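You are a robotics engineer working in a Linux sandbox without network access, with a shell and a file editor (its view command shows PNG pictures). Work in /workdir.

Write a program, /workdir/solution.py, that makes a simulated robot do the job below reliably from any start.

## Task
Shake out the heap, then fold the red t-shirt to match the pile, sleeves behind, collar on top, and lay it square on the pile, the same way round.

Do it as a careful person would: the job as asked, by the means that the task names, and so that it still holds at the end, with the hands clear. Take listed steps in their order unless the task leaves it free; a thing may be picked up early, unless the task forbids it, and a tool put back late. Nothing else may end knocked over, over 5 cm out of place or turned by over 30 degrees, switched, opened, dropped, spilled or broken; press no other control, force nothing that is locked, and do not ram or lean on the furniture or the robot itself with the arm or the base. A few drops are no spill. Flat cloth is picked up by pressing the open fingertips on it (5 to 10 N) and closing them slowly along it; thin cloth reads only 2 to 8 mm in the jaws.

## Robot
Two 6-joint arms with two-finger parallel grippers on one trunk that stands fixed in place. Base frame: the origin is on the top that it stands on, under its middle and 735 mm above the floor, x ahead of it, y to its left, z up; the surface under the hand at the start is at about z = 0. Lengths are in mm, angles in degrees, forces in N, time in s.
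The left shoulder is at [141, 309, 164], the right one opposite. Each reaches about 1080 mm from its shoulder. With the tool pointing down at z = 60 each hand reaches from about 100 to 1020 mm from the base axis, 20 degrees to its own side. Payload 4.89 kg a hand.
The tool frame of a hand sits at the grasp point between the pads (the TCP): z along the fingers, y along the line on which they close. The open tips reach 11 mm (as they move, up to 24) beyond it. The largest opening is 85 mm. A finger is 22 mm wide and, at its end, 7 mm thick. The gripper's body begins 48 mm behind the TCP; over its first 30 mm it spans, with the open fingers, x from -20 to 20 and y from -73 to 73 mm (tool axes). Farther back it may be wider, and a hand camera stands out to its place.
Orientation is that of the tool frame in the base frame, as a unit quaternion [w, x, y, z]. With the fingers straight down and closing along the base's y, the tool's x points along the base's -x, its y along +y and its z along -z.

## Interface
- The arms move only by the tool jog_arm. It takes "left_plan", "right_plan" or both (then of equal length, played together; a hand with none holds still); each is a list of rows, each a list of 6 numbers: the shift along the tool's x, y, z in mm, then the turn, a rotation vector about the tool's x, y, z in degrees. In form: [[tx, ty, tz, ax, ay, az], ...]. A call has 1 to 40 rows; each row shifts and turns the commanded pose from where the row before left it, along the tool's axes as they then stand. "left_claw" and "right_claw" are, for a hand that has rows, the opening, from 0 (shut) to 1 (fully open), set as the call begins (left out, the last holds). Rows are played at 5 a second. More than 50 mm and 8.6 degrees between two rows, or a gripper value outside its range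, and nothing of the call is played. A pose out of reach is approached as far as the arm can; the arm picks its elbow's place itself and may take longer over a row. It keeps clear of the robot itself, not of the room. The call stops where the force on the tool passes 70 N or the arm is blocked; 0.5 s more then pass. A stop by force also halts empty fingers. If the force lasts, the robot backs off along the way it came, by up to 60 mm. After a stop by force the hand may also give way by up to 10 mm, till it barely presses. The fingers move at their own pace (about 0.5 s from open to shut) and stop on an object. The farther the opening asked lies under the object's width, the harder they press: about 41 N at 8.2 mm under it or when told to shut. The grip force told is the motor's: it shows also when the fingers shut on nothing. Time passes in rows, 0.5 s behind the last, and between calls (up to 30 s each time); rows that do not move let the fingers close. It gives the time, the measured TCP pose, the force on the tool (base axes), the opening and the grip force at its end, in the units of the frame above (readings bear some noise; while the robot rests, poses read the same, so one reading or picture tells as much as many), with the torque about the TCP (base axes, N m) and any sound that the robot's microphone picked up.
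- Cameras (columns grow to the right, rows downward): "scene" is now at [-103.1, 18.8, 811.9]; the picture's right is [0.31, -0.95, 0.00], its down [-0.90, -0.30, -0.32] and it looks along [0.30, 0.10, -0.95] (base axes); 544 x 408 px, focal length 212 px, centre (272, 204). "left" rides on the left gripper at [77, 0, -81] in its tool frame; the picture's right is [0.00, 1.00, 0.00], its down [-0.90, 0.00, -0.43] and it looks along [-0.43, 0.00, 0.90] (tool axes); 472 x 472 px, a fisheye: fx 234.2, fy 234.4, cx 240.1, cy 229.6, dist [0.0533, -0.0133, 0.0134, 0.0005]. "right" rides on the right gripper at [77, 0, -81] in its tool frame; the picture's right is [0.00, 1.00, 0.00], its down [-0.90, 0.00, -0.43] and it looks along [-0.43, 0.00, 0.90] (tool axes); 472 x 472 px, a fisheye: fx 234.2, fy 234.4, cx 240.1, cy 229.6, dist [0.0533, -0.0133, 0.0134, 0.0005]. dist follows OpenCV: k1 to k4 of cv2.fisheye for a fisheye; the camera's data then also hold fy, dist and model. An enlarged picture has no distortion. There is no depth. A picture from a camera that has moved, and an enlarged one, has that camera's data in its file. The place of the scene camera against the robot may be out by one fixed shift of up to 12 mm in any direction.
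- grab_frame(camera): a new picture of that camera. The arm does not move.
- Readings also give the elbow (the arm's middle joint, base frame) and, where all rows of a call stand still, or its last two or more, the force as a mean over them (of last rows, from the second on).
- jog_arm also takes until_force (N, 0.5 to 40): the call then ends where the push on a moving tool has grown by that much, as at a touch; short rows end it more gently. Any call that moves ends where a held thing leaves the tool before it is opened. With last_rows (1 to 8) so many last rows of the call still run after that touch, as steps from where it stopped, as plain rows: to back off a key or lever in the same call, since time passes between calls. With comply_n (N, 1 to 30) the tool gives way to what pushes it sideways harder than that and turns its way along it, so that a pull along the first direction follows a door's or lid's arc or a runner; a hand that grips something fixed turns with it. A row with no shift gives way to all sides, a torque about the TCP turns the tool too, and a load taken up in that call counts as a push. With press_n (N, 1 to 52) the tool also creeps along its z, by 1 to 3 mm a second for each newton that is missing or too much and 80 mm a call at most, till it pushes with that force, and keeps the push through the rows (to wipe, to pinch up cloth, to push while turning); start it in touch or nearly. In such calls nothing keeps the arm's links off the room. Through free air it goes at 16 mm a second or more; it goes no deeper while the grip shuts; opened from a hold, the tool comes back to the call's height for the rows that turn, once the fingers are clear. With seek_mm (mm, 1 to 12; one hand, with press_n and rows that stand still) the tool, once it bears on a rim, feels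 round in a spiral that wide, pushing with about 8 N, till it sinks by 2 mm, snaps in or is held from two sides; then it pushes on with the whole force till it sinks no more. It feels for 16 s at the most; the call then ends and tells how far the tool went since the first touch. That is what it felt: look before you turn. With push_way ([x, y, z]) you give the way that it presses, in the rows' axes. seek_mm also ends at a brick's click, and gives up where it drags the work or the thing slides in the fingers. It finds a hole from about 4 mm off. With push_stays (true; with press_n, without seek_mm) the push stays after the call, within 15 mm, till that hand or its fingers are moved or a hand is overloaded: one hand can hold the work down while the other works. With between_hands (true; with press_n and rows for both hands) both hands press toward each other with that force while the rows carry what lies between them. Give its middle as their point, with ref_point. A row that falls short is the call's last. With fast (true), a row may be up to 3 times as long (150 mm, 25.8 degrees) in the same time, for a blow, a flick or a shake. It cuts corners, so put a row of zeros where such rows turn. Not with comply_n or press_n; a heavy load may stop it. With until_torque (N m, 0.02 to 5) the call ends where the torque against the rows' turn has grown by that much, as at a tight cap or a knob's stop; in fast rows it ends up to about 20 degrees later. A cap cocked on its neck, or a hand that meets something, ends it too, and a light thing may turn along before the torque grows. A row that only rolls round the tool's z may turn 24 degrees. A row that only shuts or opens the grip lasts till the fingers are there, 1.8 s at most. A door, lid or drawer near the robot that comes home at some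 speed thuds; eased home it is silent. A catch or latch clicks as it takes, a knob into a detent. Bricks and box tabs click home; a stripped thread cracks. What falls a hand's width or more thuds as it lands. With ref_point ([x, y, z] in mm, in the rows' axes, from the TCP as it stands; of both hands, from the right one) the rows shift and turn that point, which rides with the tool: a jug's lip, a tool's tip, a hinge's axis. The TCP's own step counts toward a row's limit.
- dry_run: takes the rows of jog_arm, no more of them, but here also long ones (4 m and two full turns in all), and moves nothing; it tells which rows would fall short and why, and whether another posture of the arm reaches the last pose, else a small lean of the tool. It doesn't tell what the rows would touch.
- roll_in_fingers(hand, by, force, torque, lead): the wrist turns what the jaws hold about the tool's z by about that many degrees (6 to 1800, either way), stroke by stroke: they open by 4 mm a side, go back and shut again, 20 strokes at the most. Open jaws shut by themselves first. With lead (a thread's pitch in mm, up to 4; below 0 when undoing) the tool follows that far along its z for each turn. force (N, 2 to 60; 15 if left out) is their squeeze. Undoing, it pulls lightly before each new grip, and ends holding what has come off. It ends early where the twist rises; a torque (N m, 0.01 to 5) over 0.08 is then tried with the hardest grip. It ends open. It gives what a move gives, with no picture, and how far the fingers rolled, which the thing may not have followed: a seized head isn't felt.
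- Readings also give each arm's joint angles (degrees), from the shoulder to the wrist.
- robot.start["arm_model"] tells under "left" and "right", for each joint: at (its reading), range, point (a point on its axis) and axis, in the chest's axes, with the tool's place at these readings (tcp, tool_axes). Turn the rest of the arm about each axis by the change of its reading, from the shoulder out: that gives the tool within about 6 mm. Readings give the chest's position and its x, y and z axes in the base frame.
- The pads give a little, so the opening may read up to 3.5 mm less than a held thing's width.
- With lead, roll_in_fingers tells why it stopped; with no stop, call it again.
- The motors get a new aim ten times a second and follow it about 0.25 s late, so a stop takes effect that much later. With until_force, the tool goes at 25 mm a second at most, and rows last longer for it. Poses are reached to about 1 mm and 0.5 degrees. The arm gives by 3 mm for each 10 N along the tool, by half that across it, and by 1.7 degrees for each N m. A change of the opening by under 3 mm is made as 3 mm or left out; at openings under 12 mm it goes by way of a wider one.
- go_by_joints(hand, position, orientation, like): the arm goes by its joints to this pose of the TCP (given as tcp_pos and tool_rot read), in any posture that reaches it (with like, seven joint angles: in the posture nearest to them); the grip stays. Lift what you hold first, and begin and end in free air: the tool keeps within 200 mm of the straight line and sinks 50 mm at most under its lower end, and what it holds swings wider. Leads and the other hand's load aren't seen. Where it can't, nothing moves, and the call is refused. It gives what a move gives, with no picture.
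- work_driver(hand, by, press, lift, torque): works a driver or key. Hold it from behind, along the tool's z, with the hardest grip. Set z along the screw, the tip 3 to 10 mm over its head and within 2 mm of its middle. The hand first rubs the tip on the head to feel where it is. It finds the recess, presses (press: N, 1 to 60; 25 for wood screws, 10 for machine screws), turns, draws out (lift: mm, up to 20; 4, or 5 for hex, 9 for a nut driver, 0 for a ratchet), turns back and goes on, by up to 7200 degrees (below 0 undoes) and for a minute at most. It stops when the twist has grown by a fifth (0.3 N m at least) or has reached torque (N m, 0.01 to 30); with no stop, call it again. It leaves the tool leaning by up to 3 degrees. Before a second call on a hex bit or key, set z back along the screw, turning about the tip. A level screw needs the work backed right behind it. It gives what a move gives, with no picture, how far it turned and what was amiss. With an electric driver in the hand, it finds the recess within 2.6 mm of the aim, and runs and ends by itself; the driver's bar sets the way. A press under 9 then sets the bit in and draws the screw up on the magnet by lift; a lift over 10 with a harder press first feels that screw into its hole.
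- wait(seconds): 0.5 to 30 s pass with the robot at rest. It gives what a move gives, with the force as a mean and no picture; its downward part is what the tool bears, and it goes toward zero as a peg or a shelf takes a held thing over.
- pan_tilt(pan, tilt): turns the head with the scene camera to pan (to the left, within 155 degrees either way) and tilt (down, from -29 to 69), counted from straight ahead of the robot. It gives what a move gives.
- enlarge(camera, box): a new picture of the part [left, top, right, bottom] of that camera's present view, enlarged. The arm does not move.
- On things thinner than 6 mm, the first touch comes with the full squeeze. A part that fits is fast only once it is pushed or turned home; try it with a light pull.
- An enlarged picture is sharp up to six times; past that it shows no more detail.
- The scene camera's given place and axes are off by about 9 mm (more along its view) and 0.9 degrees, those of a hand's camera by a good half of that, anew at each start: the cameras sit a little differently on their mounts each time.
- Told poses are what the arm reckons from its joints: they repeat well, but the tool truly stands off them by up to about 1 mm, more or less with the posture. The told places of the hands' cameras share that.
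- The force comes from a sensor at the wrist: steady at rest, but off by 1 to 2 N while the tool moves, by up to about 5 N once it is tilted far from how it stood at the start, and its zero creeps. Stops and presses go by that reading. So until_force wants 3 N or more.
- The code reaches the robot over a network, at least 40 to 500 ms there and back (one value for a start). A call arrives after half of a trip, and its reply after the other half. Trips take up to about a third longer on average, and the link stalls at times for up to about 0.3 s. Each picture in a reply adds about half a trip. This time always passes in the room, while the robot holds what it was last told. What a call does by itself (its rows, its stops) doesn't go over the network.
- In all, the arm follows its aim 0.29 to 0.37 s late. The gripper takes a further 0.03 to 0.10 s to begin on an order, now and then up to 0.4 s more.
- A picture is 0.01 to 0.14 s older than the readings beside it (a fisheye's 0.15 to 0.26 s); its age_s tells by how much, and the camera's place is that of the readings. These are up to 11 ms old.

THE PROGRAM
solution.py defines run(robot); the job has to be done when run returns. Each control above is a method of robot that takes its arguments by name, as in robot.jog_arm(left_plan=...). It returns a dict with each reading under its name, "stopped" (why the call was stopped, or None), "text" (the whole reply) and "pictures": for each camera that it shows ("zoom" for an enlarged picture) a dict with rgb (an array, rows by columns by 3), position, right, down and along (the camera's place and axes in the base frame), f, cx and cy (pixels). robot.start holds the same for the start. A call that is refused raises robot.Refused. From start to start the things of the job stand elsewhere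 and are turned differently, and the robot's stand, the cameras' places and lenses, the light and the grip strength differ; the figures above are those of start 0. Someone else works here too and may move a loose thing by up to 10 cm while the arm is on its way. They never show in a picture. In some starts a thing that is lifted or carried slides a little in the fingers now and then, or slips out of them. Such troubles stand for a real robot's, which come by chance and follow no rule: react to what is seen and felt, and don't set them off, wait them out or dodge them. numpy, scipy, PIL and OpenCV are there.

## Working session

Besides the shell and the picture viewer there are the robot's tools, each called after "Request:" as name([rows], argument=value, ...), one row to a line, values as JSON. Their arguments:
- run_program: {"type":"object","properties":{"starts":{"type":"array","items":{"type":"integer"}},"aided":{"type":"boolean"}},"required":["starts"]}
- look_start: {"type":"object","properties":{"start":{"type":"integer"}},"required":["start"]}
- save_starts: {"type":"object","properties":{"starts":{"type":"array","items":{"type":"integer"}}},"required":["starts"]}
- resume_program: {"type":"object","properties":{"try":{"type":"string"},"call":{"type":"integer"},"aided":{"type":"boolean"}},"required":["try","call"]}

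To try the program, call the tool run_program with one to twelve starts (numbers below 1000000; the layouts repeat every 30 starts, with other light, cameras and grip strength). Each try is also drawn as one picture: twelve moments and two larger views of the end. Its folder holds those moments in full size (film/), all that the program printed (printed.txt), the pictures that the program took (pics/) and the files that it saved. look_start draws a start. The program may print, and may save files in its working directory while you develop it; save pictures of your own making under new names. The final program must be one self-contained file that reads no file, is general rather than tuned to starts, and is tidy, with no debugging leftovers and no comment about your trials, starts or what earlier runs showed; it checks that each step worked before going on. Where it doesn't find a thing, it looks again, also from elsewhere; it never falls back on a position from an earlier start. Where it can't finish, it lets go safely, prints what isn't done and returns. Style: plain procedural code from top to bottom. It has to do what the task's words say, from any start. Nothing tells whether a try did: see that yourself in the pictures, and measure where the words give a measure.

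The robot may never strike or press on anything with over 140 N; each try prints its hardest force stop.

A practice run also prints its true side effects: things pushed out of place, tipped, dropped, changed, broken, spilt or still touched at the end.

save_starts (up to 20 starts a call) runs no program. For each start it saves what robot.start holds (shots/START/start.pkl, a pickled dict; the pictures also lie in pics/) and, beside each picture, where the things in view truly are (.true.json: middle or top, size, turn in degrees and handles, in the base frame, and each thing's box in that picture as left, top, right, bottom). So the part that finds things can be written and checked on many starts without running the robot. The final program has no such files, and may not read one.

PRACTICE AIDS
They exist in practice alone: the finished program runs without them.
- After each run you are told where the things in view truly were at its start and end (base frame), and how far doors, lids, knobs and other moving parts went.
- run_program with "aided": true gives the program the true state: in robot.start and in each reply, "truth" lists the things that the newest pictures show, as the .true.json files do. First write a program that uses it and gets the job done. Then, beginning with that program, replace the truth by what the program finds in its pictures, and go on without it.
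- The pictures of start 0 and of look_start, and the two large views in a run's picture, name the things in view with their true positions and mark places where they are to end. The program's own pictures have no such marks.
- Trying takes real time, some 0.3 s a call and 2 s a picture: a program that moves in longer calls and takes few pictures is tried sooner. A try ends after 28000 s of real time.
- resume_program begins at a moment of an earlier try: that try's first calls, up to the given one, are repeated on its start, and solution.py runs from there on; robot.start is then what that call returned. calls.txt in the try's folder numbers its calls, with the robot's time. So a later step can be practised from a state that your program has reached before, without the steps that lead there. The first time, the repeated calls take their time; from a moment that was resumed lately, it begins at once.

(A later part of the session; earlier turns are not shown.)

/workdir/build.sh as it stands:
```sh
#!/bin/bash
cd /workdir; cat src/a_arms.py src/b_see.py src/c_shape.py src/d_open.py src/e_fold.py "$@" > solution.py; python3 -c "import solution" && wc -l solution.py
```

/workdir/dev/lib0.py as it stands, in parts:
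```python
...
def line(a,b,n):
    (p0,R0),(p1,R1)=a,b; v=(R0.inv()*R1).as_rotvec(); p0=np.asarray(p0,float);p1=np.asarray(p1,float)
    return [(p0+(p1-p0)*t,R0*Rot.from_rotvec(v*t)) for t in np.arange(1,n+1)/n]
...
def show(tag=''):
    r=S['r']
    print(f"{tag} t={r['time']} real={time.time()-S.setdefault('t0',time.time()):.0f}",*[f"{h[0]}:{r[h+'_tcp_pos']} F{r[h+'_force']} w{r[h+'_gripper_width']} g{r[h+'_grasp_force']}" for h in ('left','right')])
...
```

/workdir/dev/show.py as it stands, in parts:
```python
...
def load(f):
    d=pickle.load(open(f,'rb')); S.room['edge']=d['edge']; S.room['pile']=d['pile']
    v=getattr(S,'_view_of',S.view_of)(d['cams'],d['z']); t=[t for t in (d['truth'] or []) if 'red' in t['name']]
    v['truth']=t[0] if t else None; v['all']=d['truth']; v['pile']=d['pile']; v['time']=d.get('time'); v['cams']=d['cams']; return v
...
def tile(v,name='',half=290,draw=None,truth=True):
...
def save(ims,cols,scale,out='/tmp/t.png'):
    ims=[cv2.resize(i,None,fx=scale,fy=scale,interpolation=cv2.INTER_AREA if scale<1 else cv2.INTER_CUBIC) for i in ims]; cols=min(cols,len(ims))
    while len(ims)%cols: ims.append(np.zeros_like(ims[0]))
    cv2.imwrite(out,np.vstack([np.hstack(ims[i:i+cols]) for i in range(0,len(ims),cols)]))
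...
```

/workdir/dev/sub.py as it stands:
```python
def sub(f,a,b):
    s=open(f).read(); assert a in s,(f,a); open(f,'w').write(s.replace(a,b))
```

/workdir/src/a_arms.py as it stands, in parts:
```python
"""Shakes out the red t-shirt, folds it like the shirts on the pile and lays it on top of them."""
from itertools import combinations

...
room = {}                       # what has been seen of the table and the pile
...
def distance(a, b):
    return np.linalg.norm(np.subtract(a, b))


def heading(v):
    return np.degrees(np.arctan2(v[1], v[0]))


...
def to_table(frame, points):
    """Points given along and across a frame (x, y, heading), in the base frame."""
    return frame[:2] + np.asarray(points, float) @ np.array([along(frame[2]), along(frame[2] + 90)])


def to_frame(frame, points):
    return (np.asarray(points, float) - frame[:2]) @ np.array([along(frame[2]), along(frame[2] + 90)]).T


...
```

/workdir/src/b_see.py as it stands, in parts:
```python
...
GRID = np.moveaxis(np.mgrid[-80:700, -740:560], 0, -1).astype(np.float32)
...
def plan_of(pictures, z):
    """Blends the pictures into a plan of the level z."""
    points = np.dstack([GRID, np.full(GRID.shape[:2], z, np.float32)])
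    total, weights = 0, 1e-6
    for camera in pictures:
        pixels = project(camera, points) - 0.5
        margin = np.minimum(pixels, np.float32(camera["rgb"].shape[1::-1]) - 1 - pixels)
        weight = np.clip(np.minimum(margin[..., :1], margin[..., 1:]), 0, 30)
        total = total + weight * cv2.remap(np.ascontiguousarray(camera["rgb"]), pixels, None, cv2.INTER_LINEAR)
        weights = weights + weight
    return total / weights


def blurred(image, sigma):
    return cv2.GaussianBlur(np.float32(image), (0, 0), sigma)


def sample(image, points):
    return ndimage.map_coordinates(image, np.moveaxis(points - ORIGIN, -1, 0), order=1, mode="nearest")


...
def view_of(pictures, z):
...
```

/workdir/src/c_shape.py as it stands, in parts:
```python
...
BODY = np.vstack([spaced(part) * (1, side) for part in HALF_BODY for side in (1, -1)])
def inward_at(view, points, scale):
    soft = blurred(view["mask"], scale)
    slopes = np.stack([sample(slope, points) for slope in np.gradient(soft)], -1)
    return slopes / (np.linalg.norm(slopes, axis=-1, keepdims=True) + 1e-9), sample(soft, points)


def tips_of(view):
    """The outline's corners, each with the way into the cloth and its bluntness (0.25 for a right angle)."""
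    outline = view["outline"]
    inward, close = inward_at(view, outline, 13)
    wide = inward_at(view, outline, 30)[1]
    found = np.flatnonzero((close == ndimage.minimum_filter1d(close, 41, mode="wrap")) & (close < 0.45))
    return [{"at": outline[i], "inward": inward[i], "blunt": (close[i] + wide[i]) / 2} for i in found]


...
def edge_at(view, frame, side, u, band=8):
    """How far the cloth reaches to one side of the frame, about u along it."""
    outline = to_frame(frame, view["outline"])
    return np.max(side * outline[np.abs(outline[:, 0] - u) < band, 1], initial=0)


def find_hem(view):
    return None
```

View /tmp/t.png

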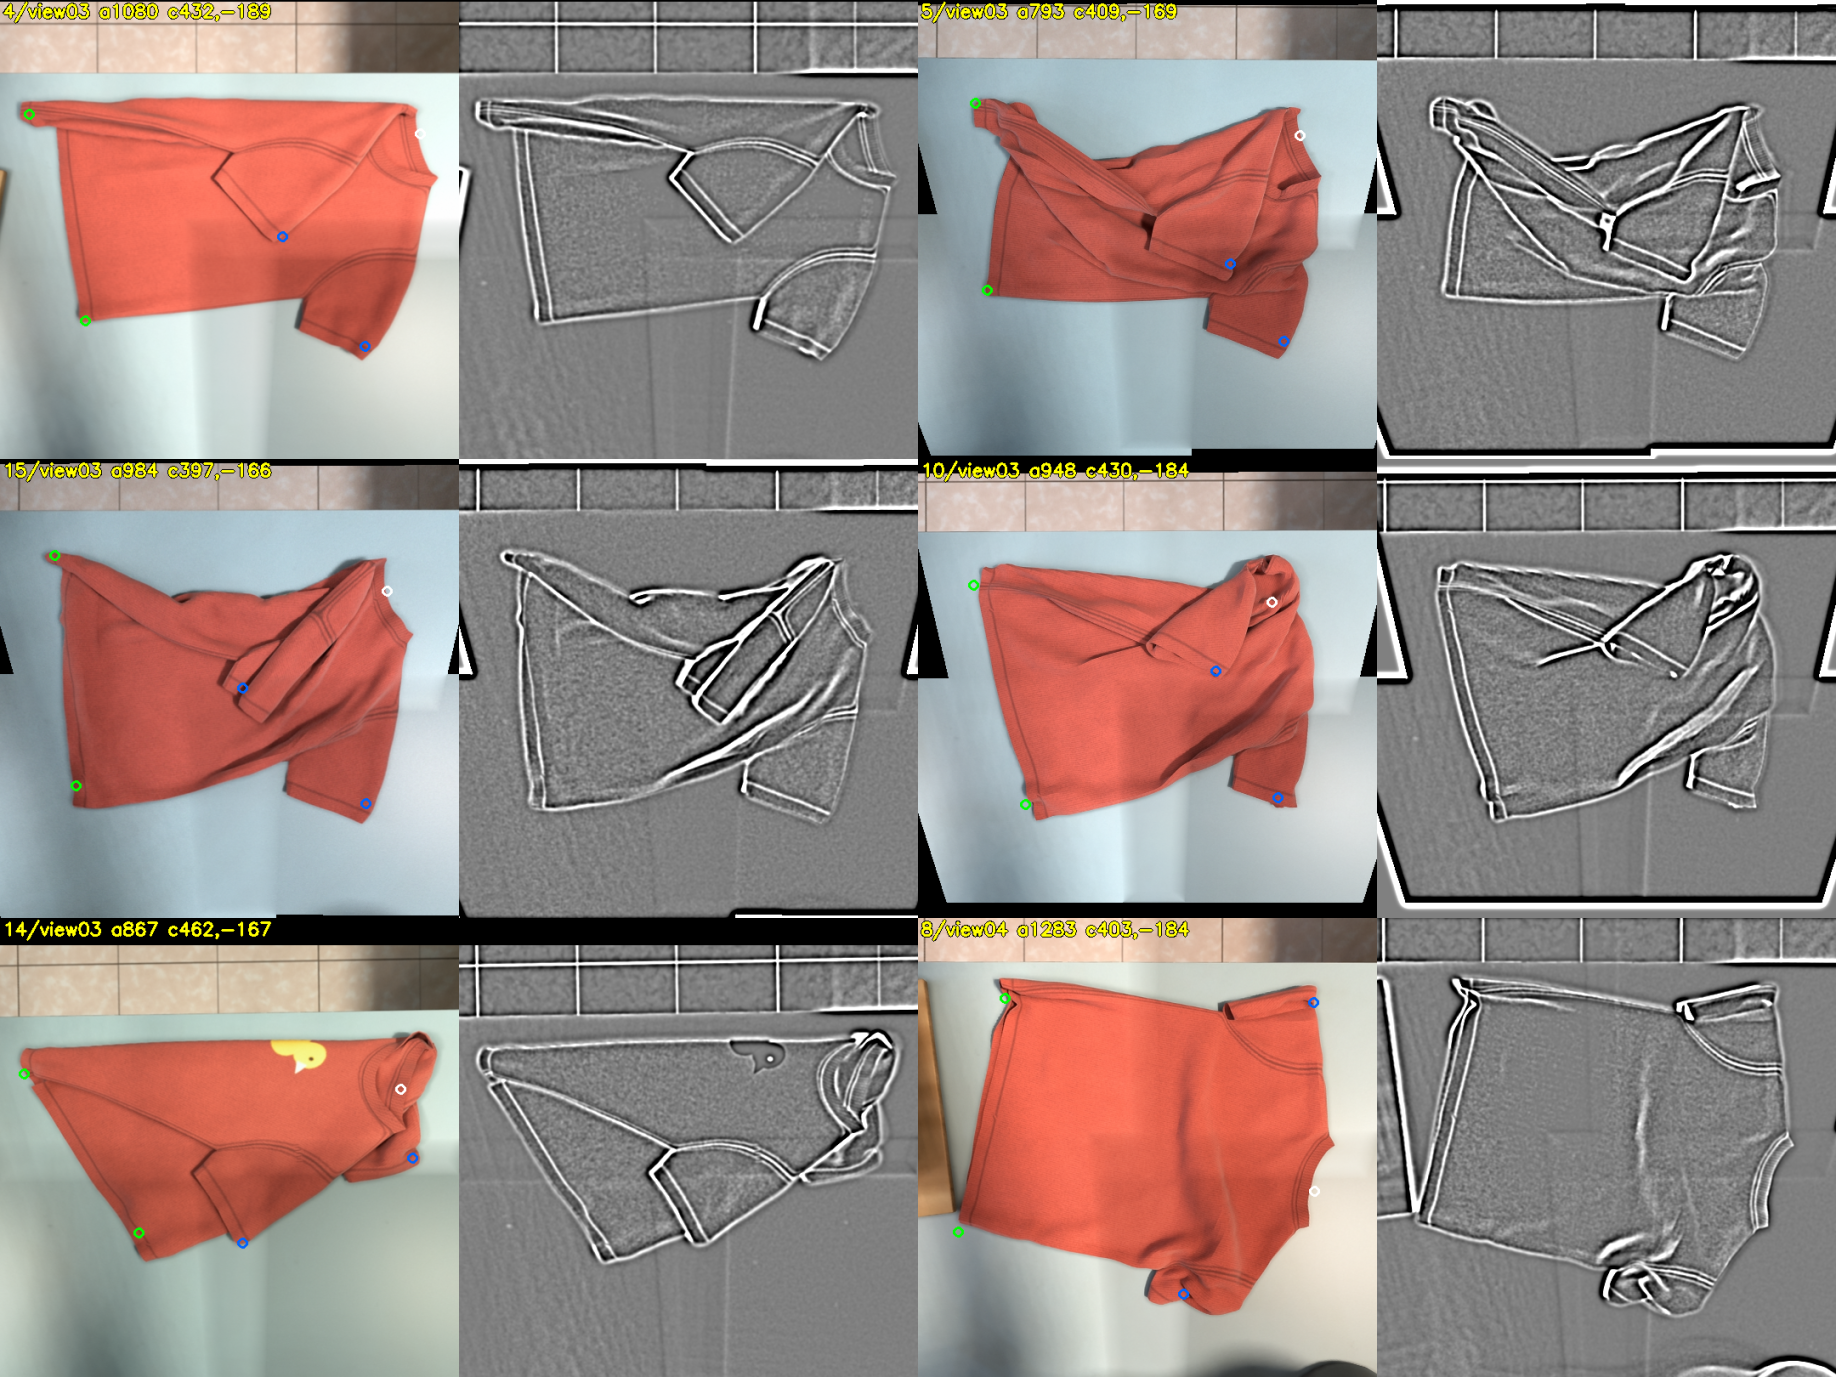

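```bash
cd /workdir; python3 - <<'E'
import sys; sys.path.insert(0,'dev')
from sub import sub
sub('src/b_see.py','''    total, weights = 0, 1e-6
''','''    total, weights = np.zeros(points.shape, np.float32), np.full((*points.shape[:2], 1), 1e-6, np.float32)
''')
sub('src/b_see.py','''        total = total + weight * cv2.remap(np.ascontiguousarray(camera["rgb"]), pixels, None, cv2.INTER_LINEAR)
        weights = weights + weight
''','''        colours = np.float32(cv2.remap(np.ascontiguousarray(camera["rgb"]), pixels, None, cv2.INTER_LINEAR))
        shared = (np.minimum(weight, weights) > 3)[..., 0]
        if shared.any():
            colours *= np.median((total[shared] / weights[shared] + 1) / (colours[shared] + 1), axis=0)
        total += weight * colours
        weights += weight
''')
sub('src/b_see.py','"""Blends the pictures into a plan of the level z."""','"""Blends the pictures, their exposures matched, into a plan of the level z."""')
sub('src/c_shape.py','''{"at": outline[i], "inward"''','''{"index": i, "at": outline[i], "inward"''')
sub('src/c_shape.py','''def find_hem(view):
    return None
''','''def stitched(view):
    """For each point of the outline, whether a line of stitches runs beside it as it does along a hem."""
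    outline = view["outline"]
    depths = np.arange(6, 25)[:, None]
    rays = outline[:, None] + inward_at(view, outline, 7)[0][:, None] * depths
    shade = sample(blurred(np.log(view["plan"][..., 0] + 5), 0.7), rays)
    shade = ndimage.uniform_filter1d(shade, 11, axis=0, mode="wrap")
    dip = np.minimum(shade[:, :-6], shade[:, 6:]) - shade[:, 3:-3]
    return dip.max(1) > 0.025


def hems_of(view):
    """The outline's straight stretches from corner to corner that could be the hem, with their stitched length."""
    outline, lined = view["outline"], stitched(view)
    steps = np.linalg.norm(np.diff(outline, axis=0, append=outline[:1]), axis=1)
    for a, b in permutations(tips_of(view), 2):
        arc = (a["index"] + np.arange((b["index"] - a["index"]) % len(outline))) % len(outline)
        off = to_frame(np.r_[a["at"], heading(b["at"] - a["at"])], outline[arc])[:, 1]
        if 205 < distance(a["at"], b["at"]) < 335 and np.abs(off).max() < 45 and steps[arc].sum() < 420:
            yield (steps * lined)[arc].sum(), a, b


def find_hem(view):
    """The hem's two corners, if they lie open."""
    length, *corners = max(hems_of(view), key=lambda hem: hem[0] - 300 * (hem[1]["blunt"] + hem[2]["blunt"]), default=(0,))
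    return corners if length > 120 else None
''')
sub('src/a_arms.py','import combinations','import combinations, permutations')
E
./build.sh; cat > dev/cache.py <<'E'
import sys,glob,pickle,os; sys.path[:0]=['/workdir','/workdir/dev']
import numpy as np,show,solution as S
def get(f):
    c='/tmp/vc/'+show.nm(f).replace('/','_')+'.pkl'; os.makedirs('/tmp/vc',exist_ok=True)
    if os.path.exists(c): v=pickle.load(open(c,'rb')); v['plan']=np.float32(v['plan']); return v
    v=show.load(f); del v['cams']; w=dict(v,plan=np.float16(v['plan'])); pickle.dump(w,open(c,'wb')); return v
E
cat > dev/thhem.py <<'E'
import sys,glob; sys.path[:0]=['/workdir','/workdir/dev']
import numpy as np,cv2,show,cache,solution as S
bad=[]
for f in sys.argv[1:]:
    v=cache.get(f); t=v['truth']
    if v['mask'].sum()<50000 or not t: continue
    H=np.array(t['own_corners'][:2])[:,:2]; err=lambda a,b:min(max(S.distance(a['at'],H[0]),S.distance(b['at'],H[1])),max(S.distance(a['at'],H[1]),S.distance(b['at'],H[0])))
    hs=list(S.hems_of(v)); h=S.find_hem(v); e=err(*h) if h else None
    best=min([err(a,b) for _,a,b in hs],default=999)
    flag='' if (h and e<42) or (not h and best>35) else '<<<<'
    print(show.nm(f),'found' if h else '-',e and round(e),[(int(l),int(err(a,b))) for l,a,b in hs if l>40 or err(a,b)<42],flag)
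    if flag:
        def dr(im):
            for p in v['outline'][S.stitched(v)]: cv2.circle(im,show.px(p),1,(255,255,0),-1)
            for q in S.tips_of(v): cv2.circle(im,show.px(q['at']),3,(0,0,0),-1)
            if h: cv2.line(im,show.px(h[0]['at']),show.px(h[1]['at']),(0,255,255),2)
        bad.append(show.tile(v,show.nm(f),280,dr))
if bad: show.save(bad[:15],5,0.65)
E
python3 dev/thhem.py runs/017_*/view*.pkl
```

```text
822 solution.py
017s10/02 - None [] 
017s10/03 found 23 [(64, 360), (77, 324), (322, 23), (107, 285)] 
017s10/04 found 44 [(43, 236), (111, 421), (101, 389), (41, 244), (200, 36), (205, 43), (193, 56)] <<<<
017s10/05 found 9 [(160, 244), (157, 9), (70, 249), (45, 451), (101, 421), (83, 428)] 
017s10/06 found 10 [(60, 276), (60, 324), (232, 9)] 
017s10/07 found 14 [(43, 272), (135, 436), (169, 437), (267, 13)] 
017s10/08 found 19 [(108, 440), (108, 434), (253, 19)] 
017s10/09 found 26 [(104, 427), (204, 25)] 
017s10/10 - None [] 
017s11/02 - None [(112, 328), (40, 156)] 
017s11/03 found 20 [(326, 20), (43, 292)] 
017s11/04 found 23 [(72, 299), (87, 386), (87, 377), (191, 295), (173, 295), (321, 23)] 
017s11/05 found 23 [(221, 301), (209, 301), (330, 23)] 
017s11/06 found 60 [(233, 60)] <<<<
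017s11/07 - None [(44, 387)] 
017s14/02 - None [(56, 335), (95, 138), (95, 138)] 
017s14/03 found 34 [(89, 339), (294, 34), (41, 262)] 
017s14/05 - None [(80, 175), (94, 163)] 
017s14/06 found 438 [(137, 437), (87, 108), (138, 306)] <<<<
017s14/07 found 25 [(89, 424), (86, 379), (190, 307), (161, 258), (265, 25), (55, 320)] 
017s14/08 found 32 [(99, 392), (99, 392), (123, 436), (281, 32), (275, 38)] 
017s14/09 found 47 [(49, 393), (223, 47)] <<<<
017s14/10 - None [] 
017s15/02 - None [(105, 284), (83, 164)] 
017s15/03 found 22 [(111, 388), (176, 22), (153, 76), (106, 293)] 
017s15/04 found 32 [(278, 27), (277, 31)] 
017s15/05 - None [(114, 385), (115, 422), (52, 39)] 
017s15/06 found 24 [(153, 24)] 
017s15/07 - None [] 
017s4/02 - None [(94, 348)] 
017s4/03 found 14 [(83, 456), (295, 14)] 
017s4/04 found 12 [(41, 300), (88, 453), (79, 412), (79, 412), (76, 414), (55, 312), (303, 11)] 
017s4/05 found 8 [(90, 380), (302, 8)] 
017s4/06 found 18 [(47, 437), (299, 17)] 
017s5/02 found 207 [(208, 207), (178, 207)] <<<<
017s5/03 found 3 [(105, 382), (227, 3), (77, 263)] 
017s5/04 found 5 [(106, 383), (229, 5), (52, 265)] 
017s5/05 found 330 [(77, 287), (168, 329), (87, 335), (186, 71)] <<<<
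017s5/06 found 15 [(87, 287), (47, 417), (133, 417), (85, 423), (175, 284), (258, 15)] 
017s5/07 found 13 [(219, 50), (278, 12)] 
017s5/08 found 67 [(252, 67)] <<<<
017s5/09 - None [] 
017s6/02 found 152 [(56, 349), (180, 152)] <<<<
017s6/03 found 442 [(143, 442), (65, 118), (126, 319)] <<<<
017s6/04 found 15 [(115, 392), (285, 15)] 
017s6/05 found 292 [(48, 96), (156, 291), (125, 96)] <<<<
017s6/06 found 323 [(98, 322), (153, 322)] <<<<
017s6/07 - None [(105, 338), (112, 338)] 
017s6/08 - None [(90, 356), (90, 356)] 
017s6/09 - None [(92, 357), (94, 278)] 
017s6/10 found 38 [(122, 412), (145, 350), (163, 269), (267, 37), (71, 273)] 
017s7/02 - None [(96, 159)] 
017s7/03 found 14 [(105, 421), (313, 14)] 
017s7/04 found 25 [(194, 304), (189, 304), (197, 25)] 
017s7/05 found 70 [(42, 408), (42, 394), (127, 69)] <<<<
017s7/06 - None [] 
017s8/02 found 276 [(147, 276), (141, 305)] <<<<
017s8/03 - None [(94, 442), (104, 442), (90, 333)] 
017s8/04 found 23 [(113, 423), (117, 412), (145, 301), (264, 22), (64, 311), (113, 423)] 
017s8/05 found 10 [(70, 300), (291, 10)] 
017s8/06 found 65 [(224, 65)] <<<<
```

```bash
cd /workdir; cat > /tmp/a.py <<'E'
import sys,glob; sys.path[:0]=['/workdir','/workdir/dev']
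import numpy as np,cv2,show,cache,solution as S
ims=[]
for f in ['15/view05','15/view03','7/view04','11/view04','5/view05','6/view05','6/view06','14/view06','5/view02','6/view02','14/view08','4/view06','5/view03']:
    v=cache.get(f'/workdir/runs/017_start{f}.pkl'); o=v['outline']
    rays=o[:,None]+S.inward_at(v,o,7)[0][:,None]*np.arange(0,40)[:,None]
    sh=S.sample(S.blurred(np.log(v['plan'][...,0]+5),0.7),rays); sh=sh-S.ndimage.median_filter(sh,(1,13))
    im=np.zeros((50,1700,3),np.uint8); n=min(len(o),1700); im[:40,:n]=np.uint8(np.clip(160+sh.T[:,:n]*900,0,255))[...,None]
    for c in v['truth']['own_corners'][:2]: i=np.linalg.norm(o-c[:2],axis=1).argmin(); cv2.circle(im,(int(i),44),4,(0,255,0),-1)
    im[41:43,:n][:,S.stitched(v)[:n]]=(255,255,0)
    cv2.putText(im,f,(1600,20),0,0.5,(0,255,255),1); ims.append(cv2.resize(im,None,fx=1,fy=1.8))
cv2.imwrite('/tmp/t.png',np.vstack(ims))
E
python3 /tmp/a.py
```

```text
(no output)
```

View /tmp/t.png

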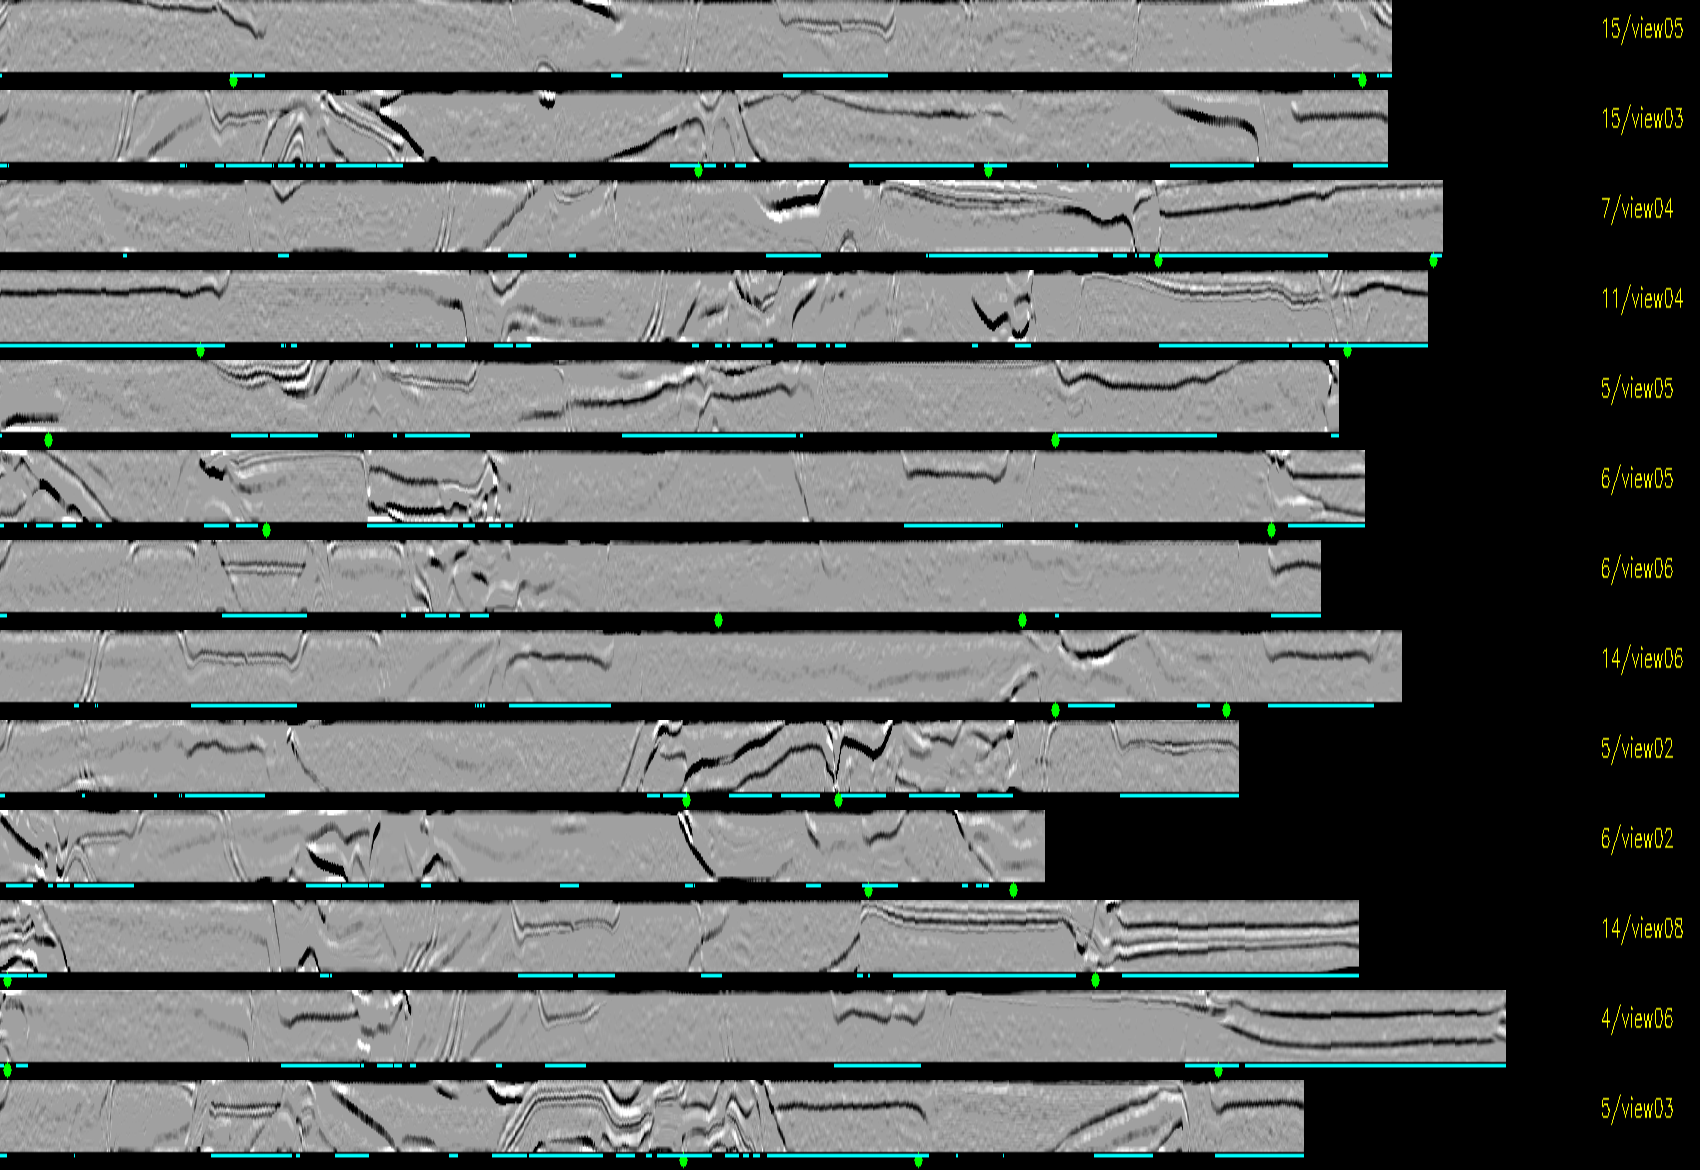

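```bash
cd /workdir; python3 - <<'E'
import sys; sys.path.insert(0,'dev')
from sub import sub
s=open('src/c_shape.py').read(); s=s[:s.index('def stitched')]
s+='''def stitched(view):
    """For each point of the outline, whether a single line of stitches runs beside it; seams have two."""
    outline = view["outline"]
    rays = outline[:, None] + inward_at(view, outline, 7)[0][:, None] * np.arange(2, 25)[:, None]
    shade = sample(blurred(np.log(view["plan"][..., 0] + 5), 0.5), rays)
    shade = ndimage.uniform_filter1d(shade, 9, axis=0, mode="wrap")
    dips = np.minimum(shade[:, :-4], shade[:, 4:]) - shade[:, 2:-2]
    apart = np.abs(np.arange(dips.shape[1]) - dips.argmax(1)[:, None])
    single = (dips.max(1) > 0.015) & (np.max(dips * (apart > 2) * (apart < 7), axis=1) < 0.3 * dips.max(1))
    return ndimage.uniform_filter1d(np.float32(single), 25, mode="wrap") > 0.5


def hems_of(view):
    """The outline's straight stretches from corner to corner, each with its longest run of hem stitches."""
    outline, lined = view["outline"], stitched(view)
    for a, b in permutations(tips_of(view), 2):
        arc = (a["index"] + np.arange((b["index"] - a["index"]) % len(outline))) % len(outline)
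        forth, off = to_frame(np.r_[a["at"], heading(b["at"] - a["at"])], outline[arc]).T
        if 205 < distance(a["at"], b["at"]) < 335 and np.abs(off).max() < 45 and len(arc) < 400:
            runs, count = ndimage.label(lined[arc])
            yield max((np.ptp(forth[runs == k + 1]) for k in range(count)), default=0), a, b


def find_hem(view):
    """The hem's two corners, if they lie open."""
    hems = [hem for hem in hems_of(view) if hem[0] > 120]
    return max(hems, key=lambda hem: hem[0] - 300 * (hem[1]["blunt"] + hem[2]["blunt"]))[1:] if hems else None
'''
open('src/c_shape.py','w').write(s)
E
./build.sh; python3 dev/thhem.py runs/017_*/view*.pkl
```

```text
823 solution.py
017s10/02 - None [] 
017s10/03 found 23 [(301, 23), (77, 285)] 
017s10/04 found 44 [(52, 244), (208, 36), (215, 43), (185, 56)] <<<<
017s10/05 found 9 [(132, 9), (69, 249)] 
017s10/06 found 10 [(64, 276), (65, 324), (250, 9)] 
017s10/07 found 14 [(43, 437), (267, 13)] 
017s10/08 found 19 [(265, 19)] 
017s10/09 found 26 [(205, 25)] 
017s10/10 - None [] 
017s11/02 - None [] 
017s11/03 found 20 [(301, 20)] 
017s11/04 found 23 [(46, 386), (46, 377), (51, 295), (52, 295), (308, 23)] 
017s11/05 found 23 [(322, 23)] 
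017s11/06 found 60 [(233, 60)] <<<<
017s11/07 - None [] 
017s14/02 - None [] 
017s14/03 found 34 [(76, 339), (285, 34)] 
017s14/05 - None [(92, 175), (90, 163)] 
017s14/06 - None [(89, 108)] 
017s14/07 found 25 [(64, 307), (65, 258), (258, 25)] 
017s14/08 found 32 [(182, 32), (175, 38)] 
017s14/09 - None [(70, 47)] 
017s14/10 - None [] 
017s15/02 - None [] 
017s15/03 found 22 [(46, 388), (184, 22), (184, 76), (87, 293)] 
017s15/04 found 32 [(267, 27), (267, 31)] 
017s15/05 - None [(99, 46), (99, 39)] 
017s15/06 - None [(109, 24)] <<<<
017s15/07 - None [] 
017s4/02 - None [] 
017s4/03 found 14 [(229, 14)] 
017s4/04 found 12 [(61, 453), (47, 412), (47, 412), (44, 414), (53, 312), (290, 11)] 
017s4/05 found 8 [(50, 314), (317, 8)] 
017s4/06 found 18 [(127, 305), (302, 17)] 
017s5/02 - None [(68, 207), (60, 207)] 
017s5/03 found 3 [(161, 3), (90, 263)] 
017s5/04 found 5 [(152, 5), (50, 265)] 
017s5/05 found 72 [(84, 329), (85, 335), (109, 251), (174, 71)] <<<<
017s5/06 found 15 [(57, 287), (51, 417), (49, 284), (288, 15)] 
017s5/07 found 13 [(233, 50), (288, 12)] 
017s5/08 found 67 [(244, 67)] <<<<
017s5/09 - None [] 
017s6/02 - None [(40, 349), (69, 152)] 
017s6/03 - None [(57, 118)] 
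017s6/04 found 15 [(257, 15), (51, 288)] 
017s6/05 found 292 [(63, 96), (120, 291), (42, 391), (85, 96)] <<<<
017s6/06 - None [(61, 322)] 
017s6/07 - None [] 
017s6/08 - None [] 
017s6/09 - None [] 
017s6/10 found 38 [(82, 269), (296, 37)] 
017s7/02 - None [] 
017s7/03 found 14 [(300, 14)] 
017s7/04 found 25 [(89, 304), (89, 304), (267, 25)] 
017s7/05 found 70 [(143, 69)] <<<<
017s7/06 - None [] 
017s8/02 found 276 [(183, 276), (183, 305)] <<<<
017s8/03 - None [] 
017s8/04 found 23 [(100, 301), (287, 22)] 
017s8/05 found 10 [(132, 300), (291, 10)] 
017s8/06 found 65 [(218, 65)] <<<<
```

View /tmp/t.png

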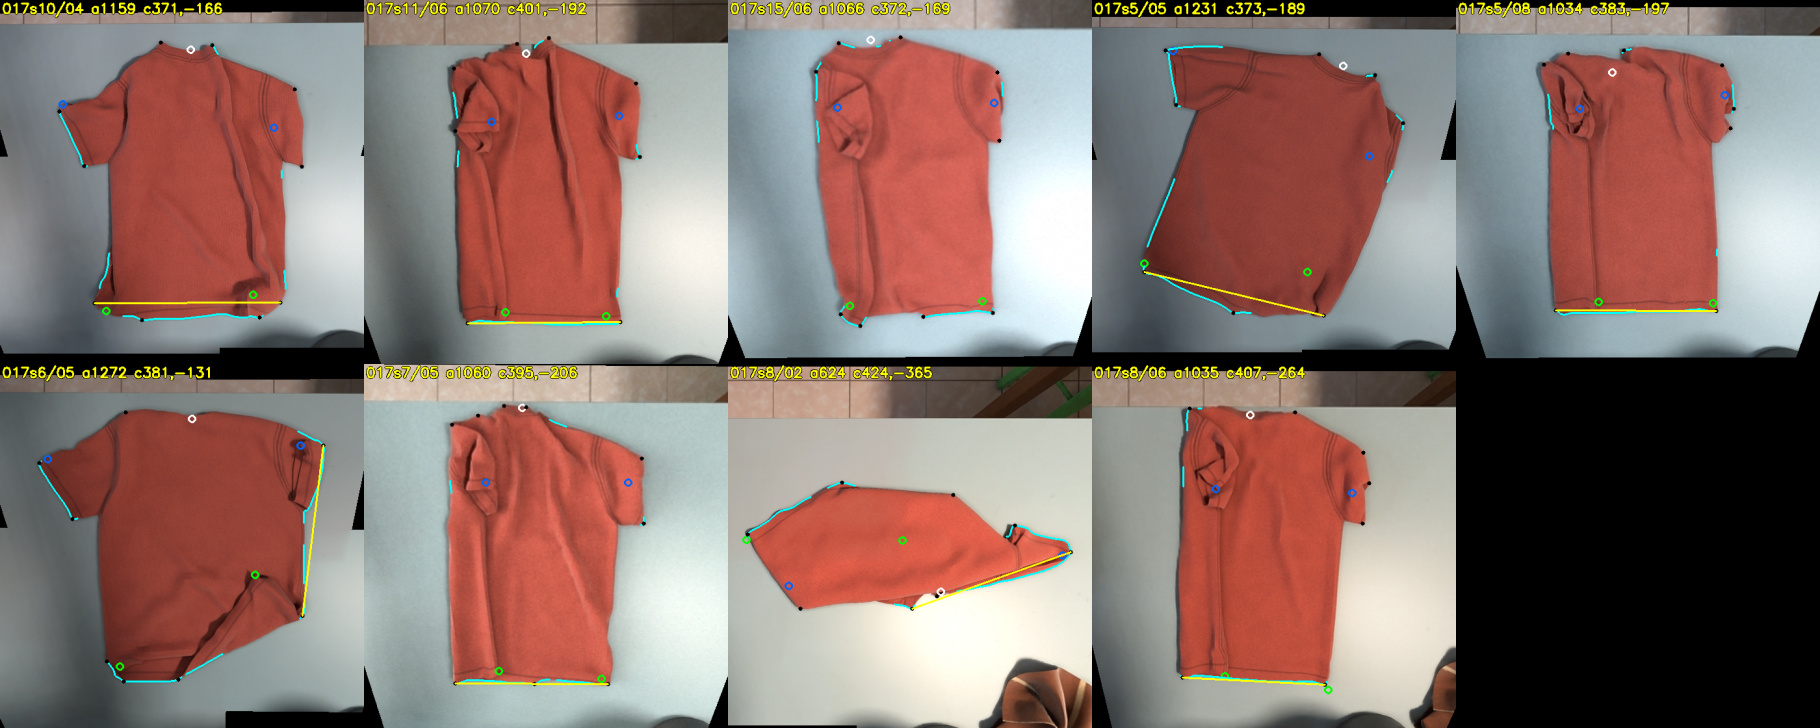

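```bash
cd /workdir; python3 - <<'E'
import sys; sys.path.insert(0,'dev')
from sub import sub
sub('src/c_shape.py','''    single = (dips.max(1) > 0.015) & (np.max(dips * (apart > 2) * (apart < 7), axis=1) < 0.3 * dips.max(1))
''','''    single = np.max(dips * (apart > 2) * (apart < 7), axis=1) < 0.3 * dips.max(1)
    single &= (dips.max(1) > 0.015) & (dips.argmax(1) > 2)
''')
sub('src/c_shape.py','if hem[0] > 120]','if hem[0] > 120 and view["mask"].sum() > 72000]')
E
./build.sh; python3 dev/thhem.py runs/017_*/view*.pkl | grep -v "None \[\]"
cat > /tmp/a.py <<'E'
import sys,glob; sys.path[:0]=['/workdir','/workdir/dev']
import numpy as np,cv2,show,cache,solution as S
from scipy import ndimage
from scipy.optimize import least_squares
ims=[]
for f in ['/tmp/fk/view07']+['/workdir/runs/017_start'+x for x in ['4/view06','5/view07','7/view04','8/view05','10/view04','10/view07','10/view08','11/view04','11/view05','14/view08','15/view05']]:
    view=cache.get(f+'.pkl')
    if 'fk' in f:
        import geo; S.room['edge']=615; view=S.view_of([geo.load(g) for g in sorted(glob.glob('/workdir/runs/013_start3/pics/14[4-7]_zoom.png'))],4); view['truth']=None
    gap = ndimage.distance_transform_edt(view["mask"]) - ndimage.distance_transform_edt(~view["mask"])
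    def misses(fit): return np.r_[S.sample(gap, S.to_table(fit, S.BODY * fit[3:])), 400 * (fit[3:] - 1)]
    guess = np.r_[S.GRID[view["mask"]].mean(0) - (205, 0), 0, 1, 1]
    fit = least_squares(misses, guess, loss="soft_l1", f_scale=3, x_scale=[1, 1, 0.3, 0.005, 0.005]).x
    m=misses(fit)[:-2]; top=S.BODY[:,0]>380
    L=np.log(view['plan'][...,0]+5); cr=S.blurred(L,6)-S.blurred(L,2)
    P=S.to_table(fit,np.moveaxis(np.mgrid[190:365:2,-90:90:2],0,-1)); c=np.abs(S.sample(cr,P))
    print(show.nm(f+'.pkl'),np.round(fit[2:],3),'collar',np.round([m[top].min(),m[top].max(),np.sqrt((m[top]**2).mean())],1),'rest',np.round([m[~top].min(),m[~top].max()],1),'crease',np.round(np.percentile(c,[90,98])*100,1))
    def dr(im):
        for p in S.to_table(fit,S.BODY*fit[3:]): cv2.circle(im,show.px(p),2,(255,255,0),-1)
    ims.append(show.tile(view,show.nm(f+'.pkl'),240,dr,False))
show.save(ims,4,0.9)
E
python3 /tmp/a.py
```

```text
824 solution.py
017s10/03 found 23 [(301, 23), (77, 285)] 
017s10/04 found 44 [(186, 36), (192, 43), (184, 56)] <<<<
017s10/05 - None [(108, 9), (69, 249)] <<<<
017s10/06 found 10 [(65, 324), (250, 9)] 
017s10/07 found 14 [(43, 437), (262, 13)] 
017s10/08 found 19 [(265, 19)] 
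017s10/09 found 26 [(205, 25)] 
017s11/03 found 20 [(301, 20)] 
017s11/04 found 23 [(308, 23)] 
017s11/05 found 23 [(322, 23)] 
017s11/06 found 60 [(227, 60)] <<<<
017s14/03 found 34 [(76, 339), (246, 34)] 
017s14/05 - None [(81, 175), (79, 163)] 
017s14/06 - None [(72, 108)] 
017s14/07 found 25 [(64, 307), (65, 258), (249, 25)] 
017s14/08 found 32 [(182, 32), (175, 38)] 
017s15/03 found 22 [(46, 388), (165, 22), (165, 76), (84, 293)] 
017s15/04 found 32 [(267, 27), (267, 31)] 
017s15/05 - None [(26, 39)] 
017s15/06 - None [(108, 24)] <<<<
017s4/03 found 14 [(227, 14)] 
017s4/04 found 12 [(61, 453), (47, 412), (47, 412), (44, 414), (273, 11)] 
017s4/05 found 8 [(317, 8)] 
017s4/06 found 18 [(40, 305), (302, 17)] 
017s5/02 - None [(68, 207), (60, 207)] 
017s5/03 found 3 [(161, 3), (60, 263)] 
017s5/04 found 5 [(152, 5), (44, 265)] 
017s5/05 found 72 [(84, 329), (85, 335), (162, 71)] <<<<
017s5/06 found 15 [(57, 287), (42, 417), (237, 15)] 
017s5/07 found 13 [(196, 50), (251, 12)] 
017s5/08 found 67 [(244, 67)] <<<<
017s6/02 - None [(40, 349), (63, 152)] 
017s6/03 - None [(57, 118)] 
017s6/04 found 15 [(257, 15)] 
017s6/05 - None [(57, 96), (101, 291), (72, 96)] 
017s6/06 - None [(61, 322)] 
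017s6/10 found 38 [(82, 269), (141, 37)] 
017s7/03 found 14 [(300, 14)] 
017s7/04 found 25 [(89, 304), (89, 304), (197, 25)] 
017s7/05 found 70 [(126, 69)] <<<<
017s8/02 - None [(164, 276), (164, 305)] 
017s8/04 found 23 [(46, 301), (122, 22)] 
017s8/05 found 10 [(287, 10)] 
017s8/06 found 65 [(218, 65)] <<<<
fk/07 [0.378 1.003 1.007] collar [-3.7  4.   2.3] rest [-8.3  9.3] crease [1.1 1.6]
017s4/06 [0.295 1.058 1.037] collar [-9.2 10.1  5.3] rest [-10.1   6.1] crease [1.  1.6]
017s5/07 [2.423 1.005 1.014] collar [-11.8  11.    6.5] rest [-7.1 16.6] crease [1.1 4. ]
017s7/04 [-0.496  1.019  1.012] collar [-15.3  18.   10.8] rest [-6.6 10.5] crease [3.7 6.9]
017s8/05 [-2.601  1.02   1.014] collar [-10.2   8.1   5.5] rest [-6.9  8.4] crease [1.4 3.5]
017s10/04 [1.202 1.033 0.869] collar [-16.3   7.1   8.6] rest [-16.8  22. ] crease [4.3 8.5]
017s10/07 [0.751 1.065 0.914] collar [-11.3   4.3   5.1] rest [-20.3   3. ] crease [1.2 4.4]
017s10/08 [-0.982  1.059  0.954] collar [-8.1  6.6  4.7] rest [-10.2   4.4] crease [0.9 1.8]
017s11/04 [0.825 1.    1.018] collar [-21.1   9.6   8.4] rest [-17.8  14.5] crease [3.5 8.2]
017s11/05 [-0.057  1.04   1.012] collar [-12.7  14.2   7.3] rest [-17.8   8.9] crease [ 9.1 23.4]
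017s14/08 [0.311 1.045 1.02 ] collar [-8.8  9.5  5.8] rest [-22.2   6. ] crease [1.1 2.4]
017s15/05 [5.311 1.035 1.002] collar [-5.3  7.7  3.6] rest [-18.7  12.7] crease [1.  1.5]
```

View /tmp/t.png

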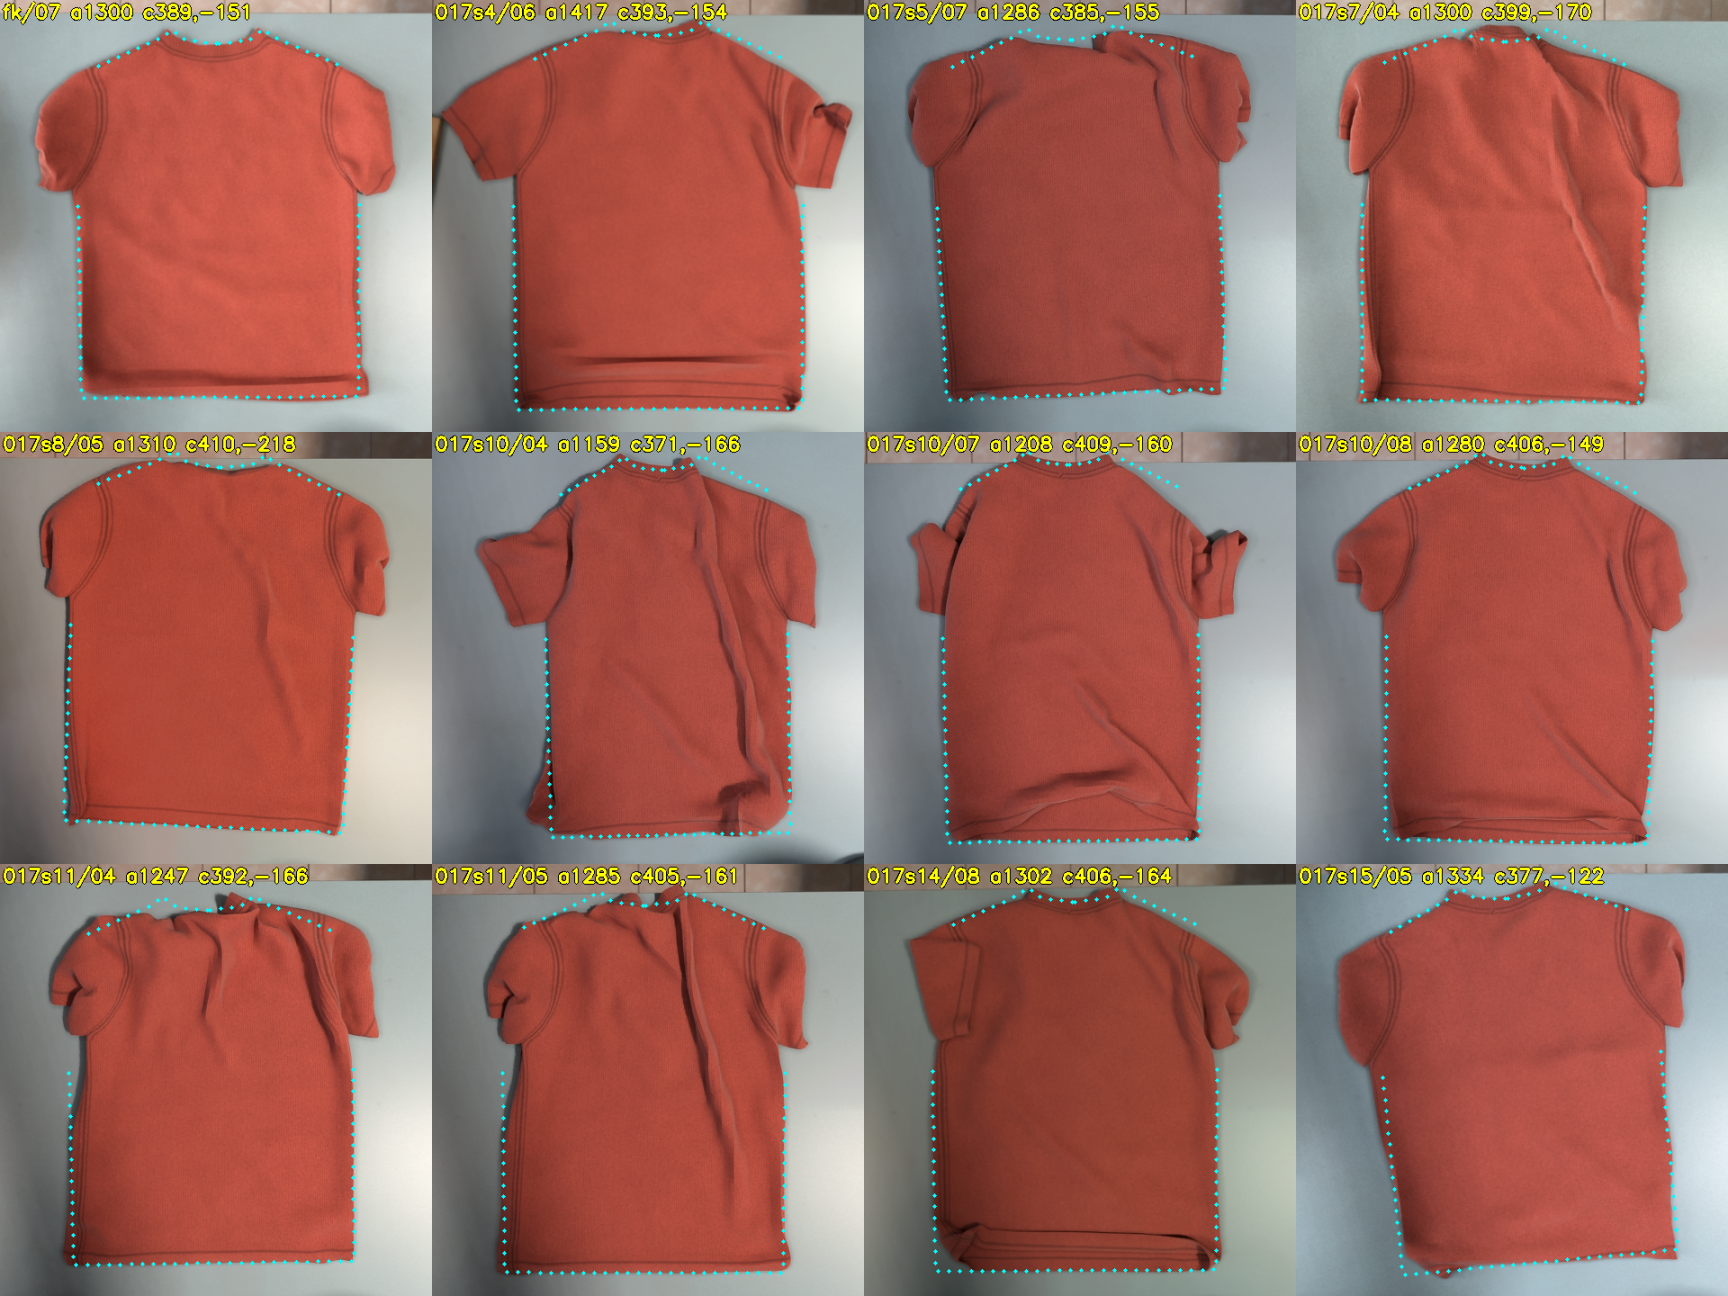

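```bash
cd /workdir; cat > /tmp/a.py <<'E'
import sys,glob; sys.path[:0]=['/workdir','/workdir/dev']
import numpy as np,cv2,show,cache,solution as S
ims=[]
for k,n,fr in ((5,9,(186.4,-163.6,2.4)),(7,6,(192.5,-160.1,-.5)),(10,10,(190.4,-154.2,-1)),(11,7,(190.5,-157.9,0)),(14,10,(193.6,-160.5,.5)),(15,7,(173.8,-154,5.3))):
    v=cache.get(f'/workdir/runs/017_start{k}/view{n:02d}.pkl'); fr=np.array(fr)
    for side in (1,-1): print(k,side,[int(S.edge_at(v,fr,side,u)) for u in (26,80,150,220,270,305,340,370,385)])
    if k in(7,10,14,15): ims.append(show.tile(v,str(k),230,truth=False)[:,90:370])
ims.append(show.tile(cache.get('/workdir/runs/017_start14/view11.pkl'),'14',230,truth=False)[:,90:370])
show.save(ims,5,1.3)
E
python3 /tmp/a.py
```

```text
5 1 [83, 90, 93, 94, 93, 96, 102, 105, 102]
5 -1 [80, 88, 90, 91, 91, 98, 104, 107, 107]
7 1 [93, 96, 101, 106, 102, 104, 104, 102, 102]
7 -1 [78, 84, 87, 88, 90, 95, 96, 96, 89]
10 1 [77, 83, 87, 90, 86, 92, 98, 100, 102]
10 -1 [88, 96, 101, 103, 104, 103, 104, 104, 103]
11 1 [90, 92, 97, 100, 100, 102, 108, 110, 108]
11 -1 [88, 91, 91, 89, 88, 92, 97, 102, 102]
14 1 [91, 98, 103, 101, 101, 100, 100, 101, 100]
14 -1 [91, 99, 103, 104, 102, 106, 103, 102, 102]
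15 1 [90, 99, 101, 104, 101, 100, 98, 95, 94]
15 -1 [113, 93, 94, 94, 91, 93, 94, 98, 98]
```

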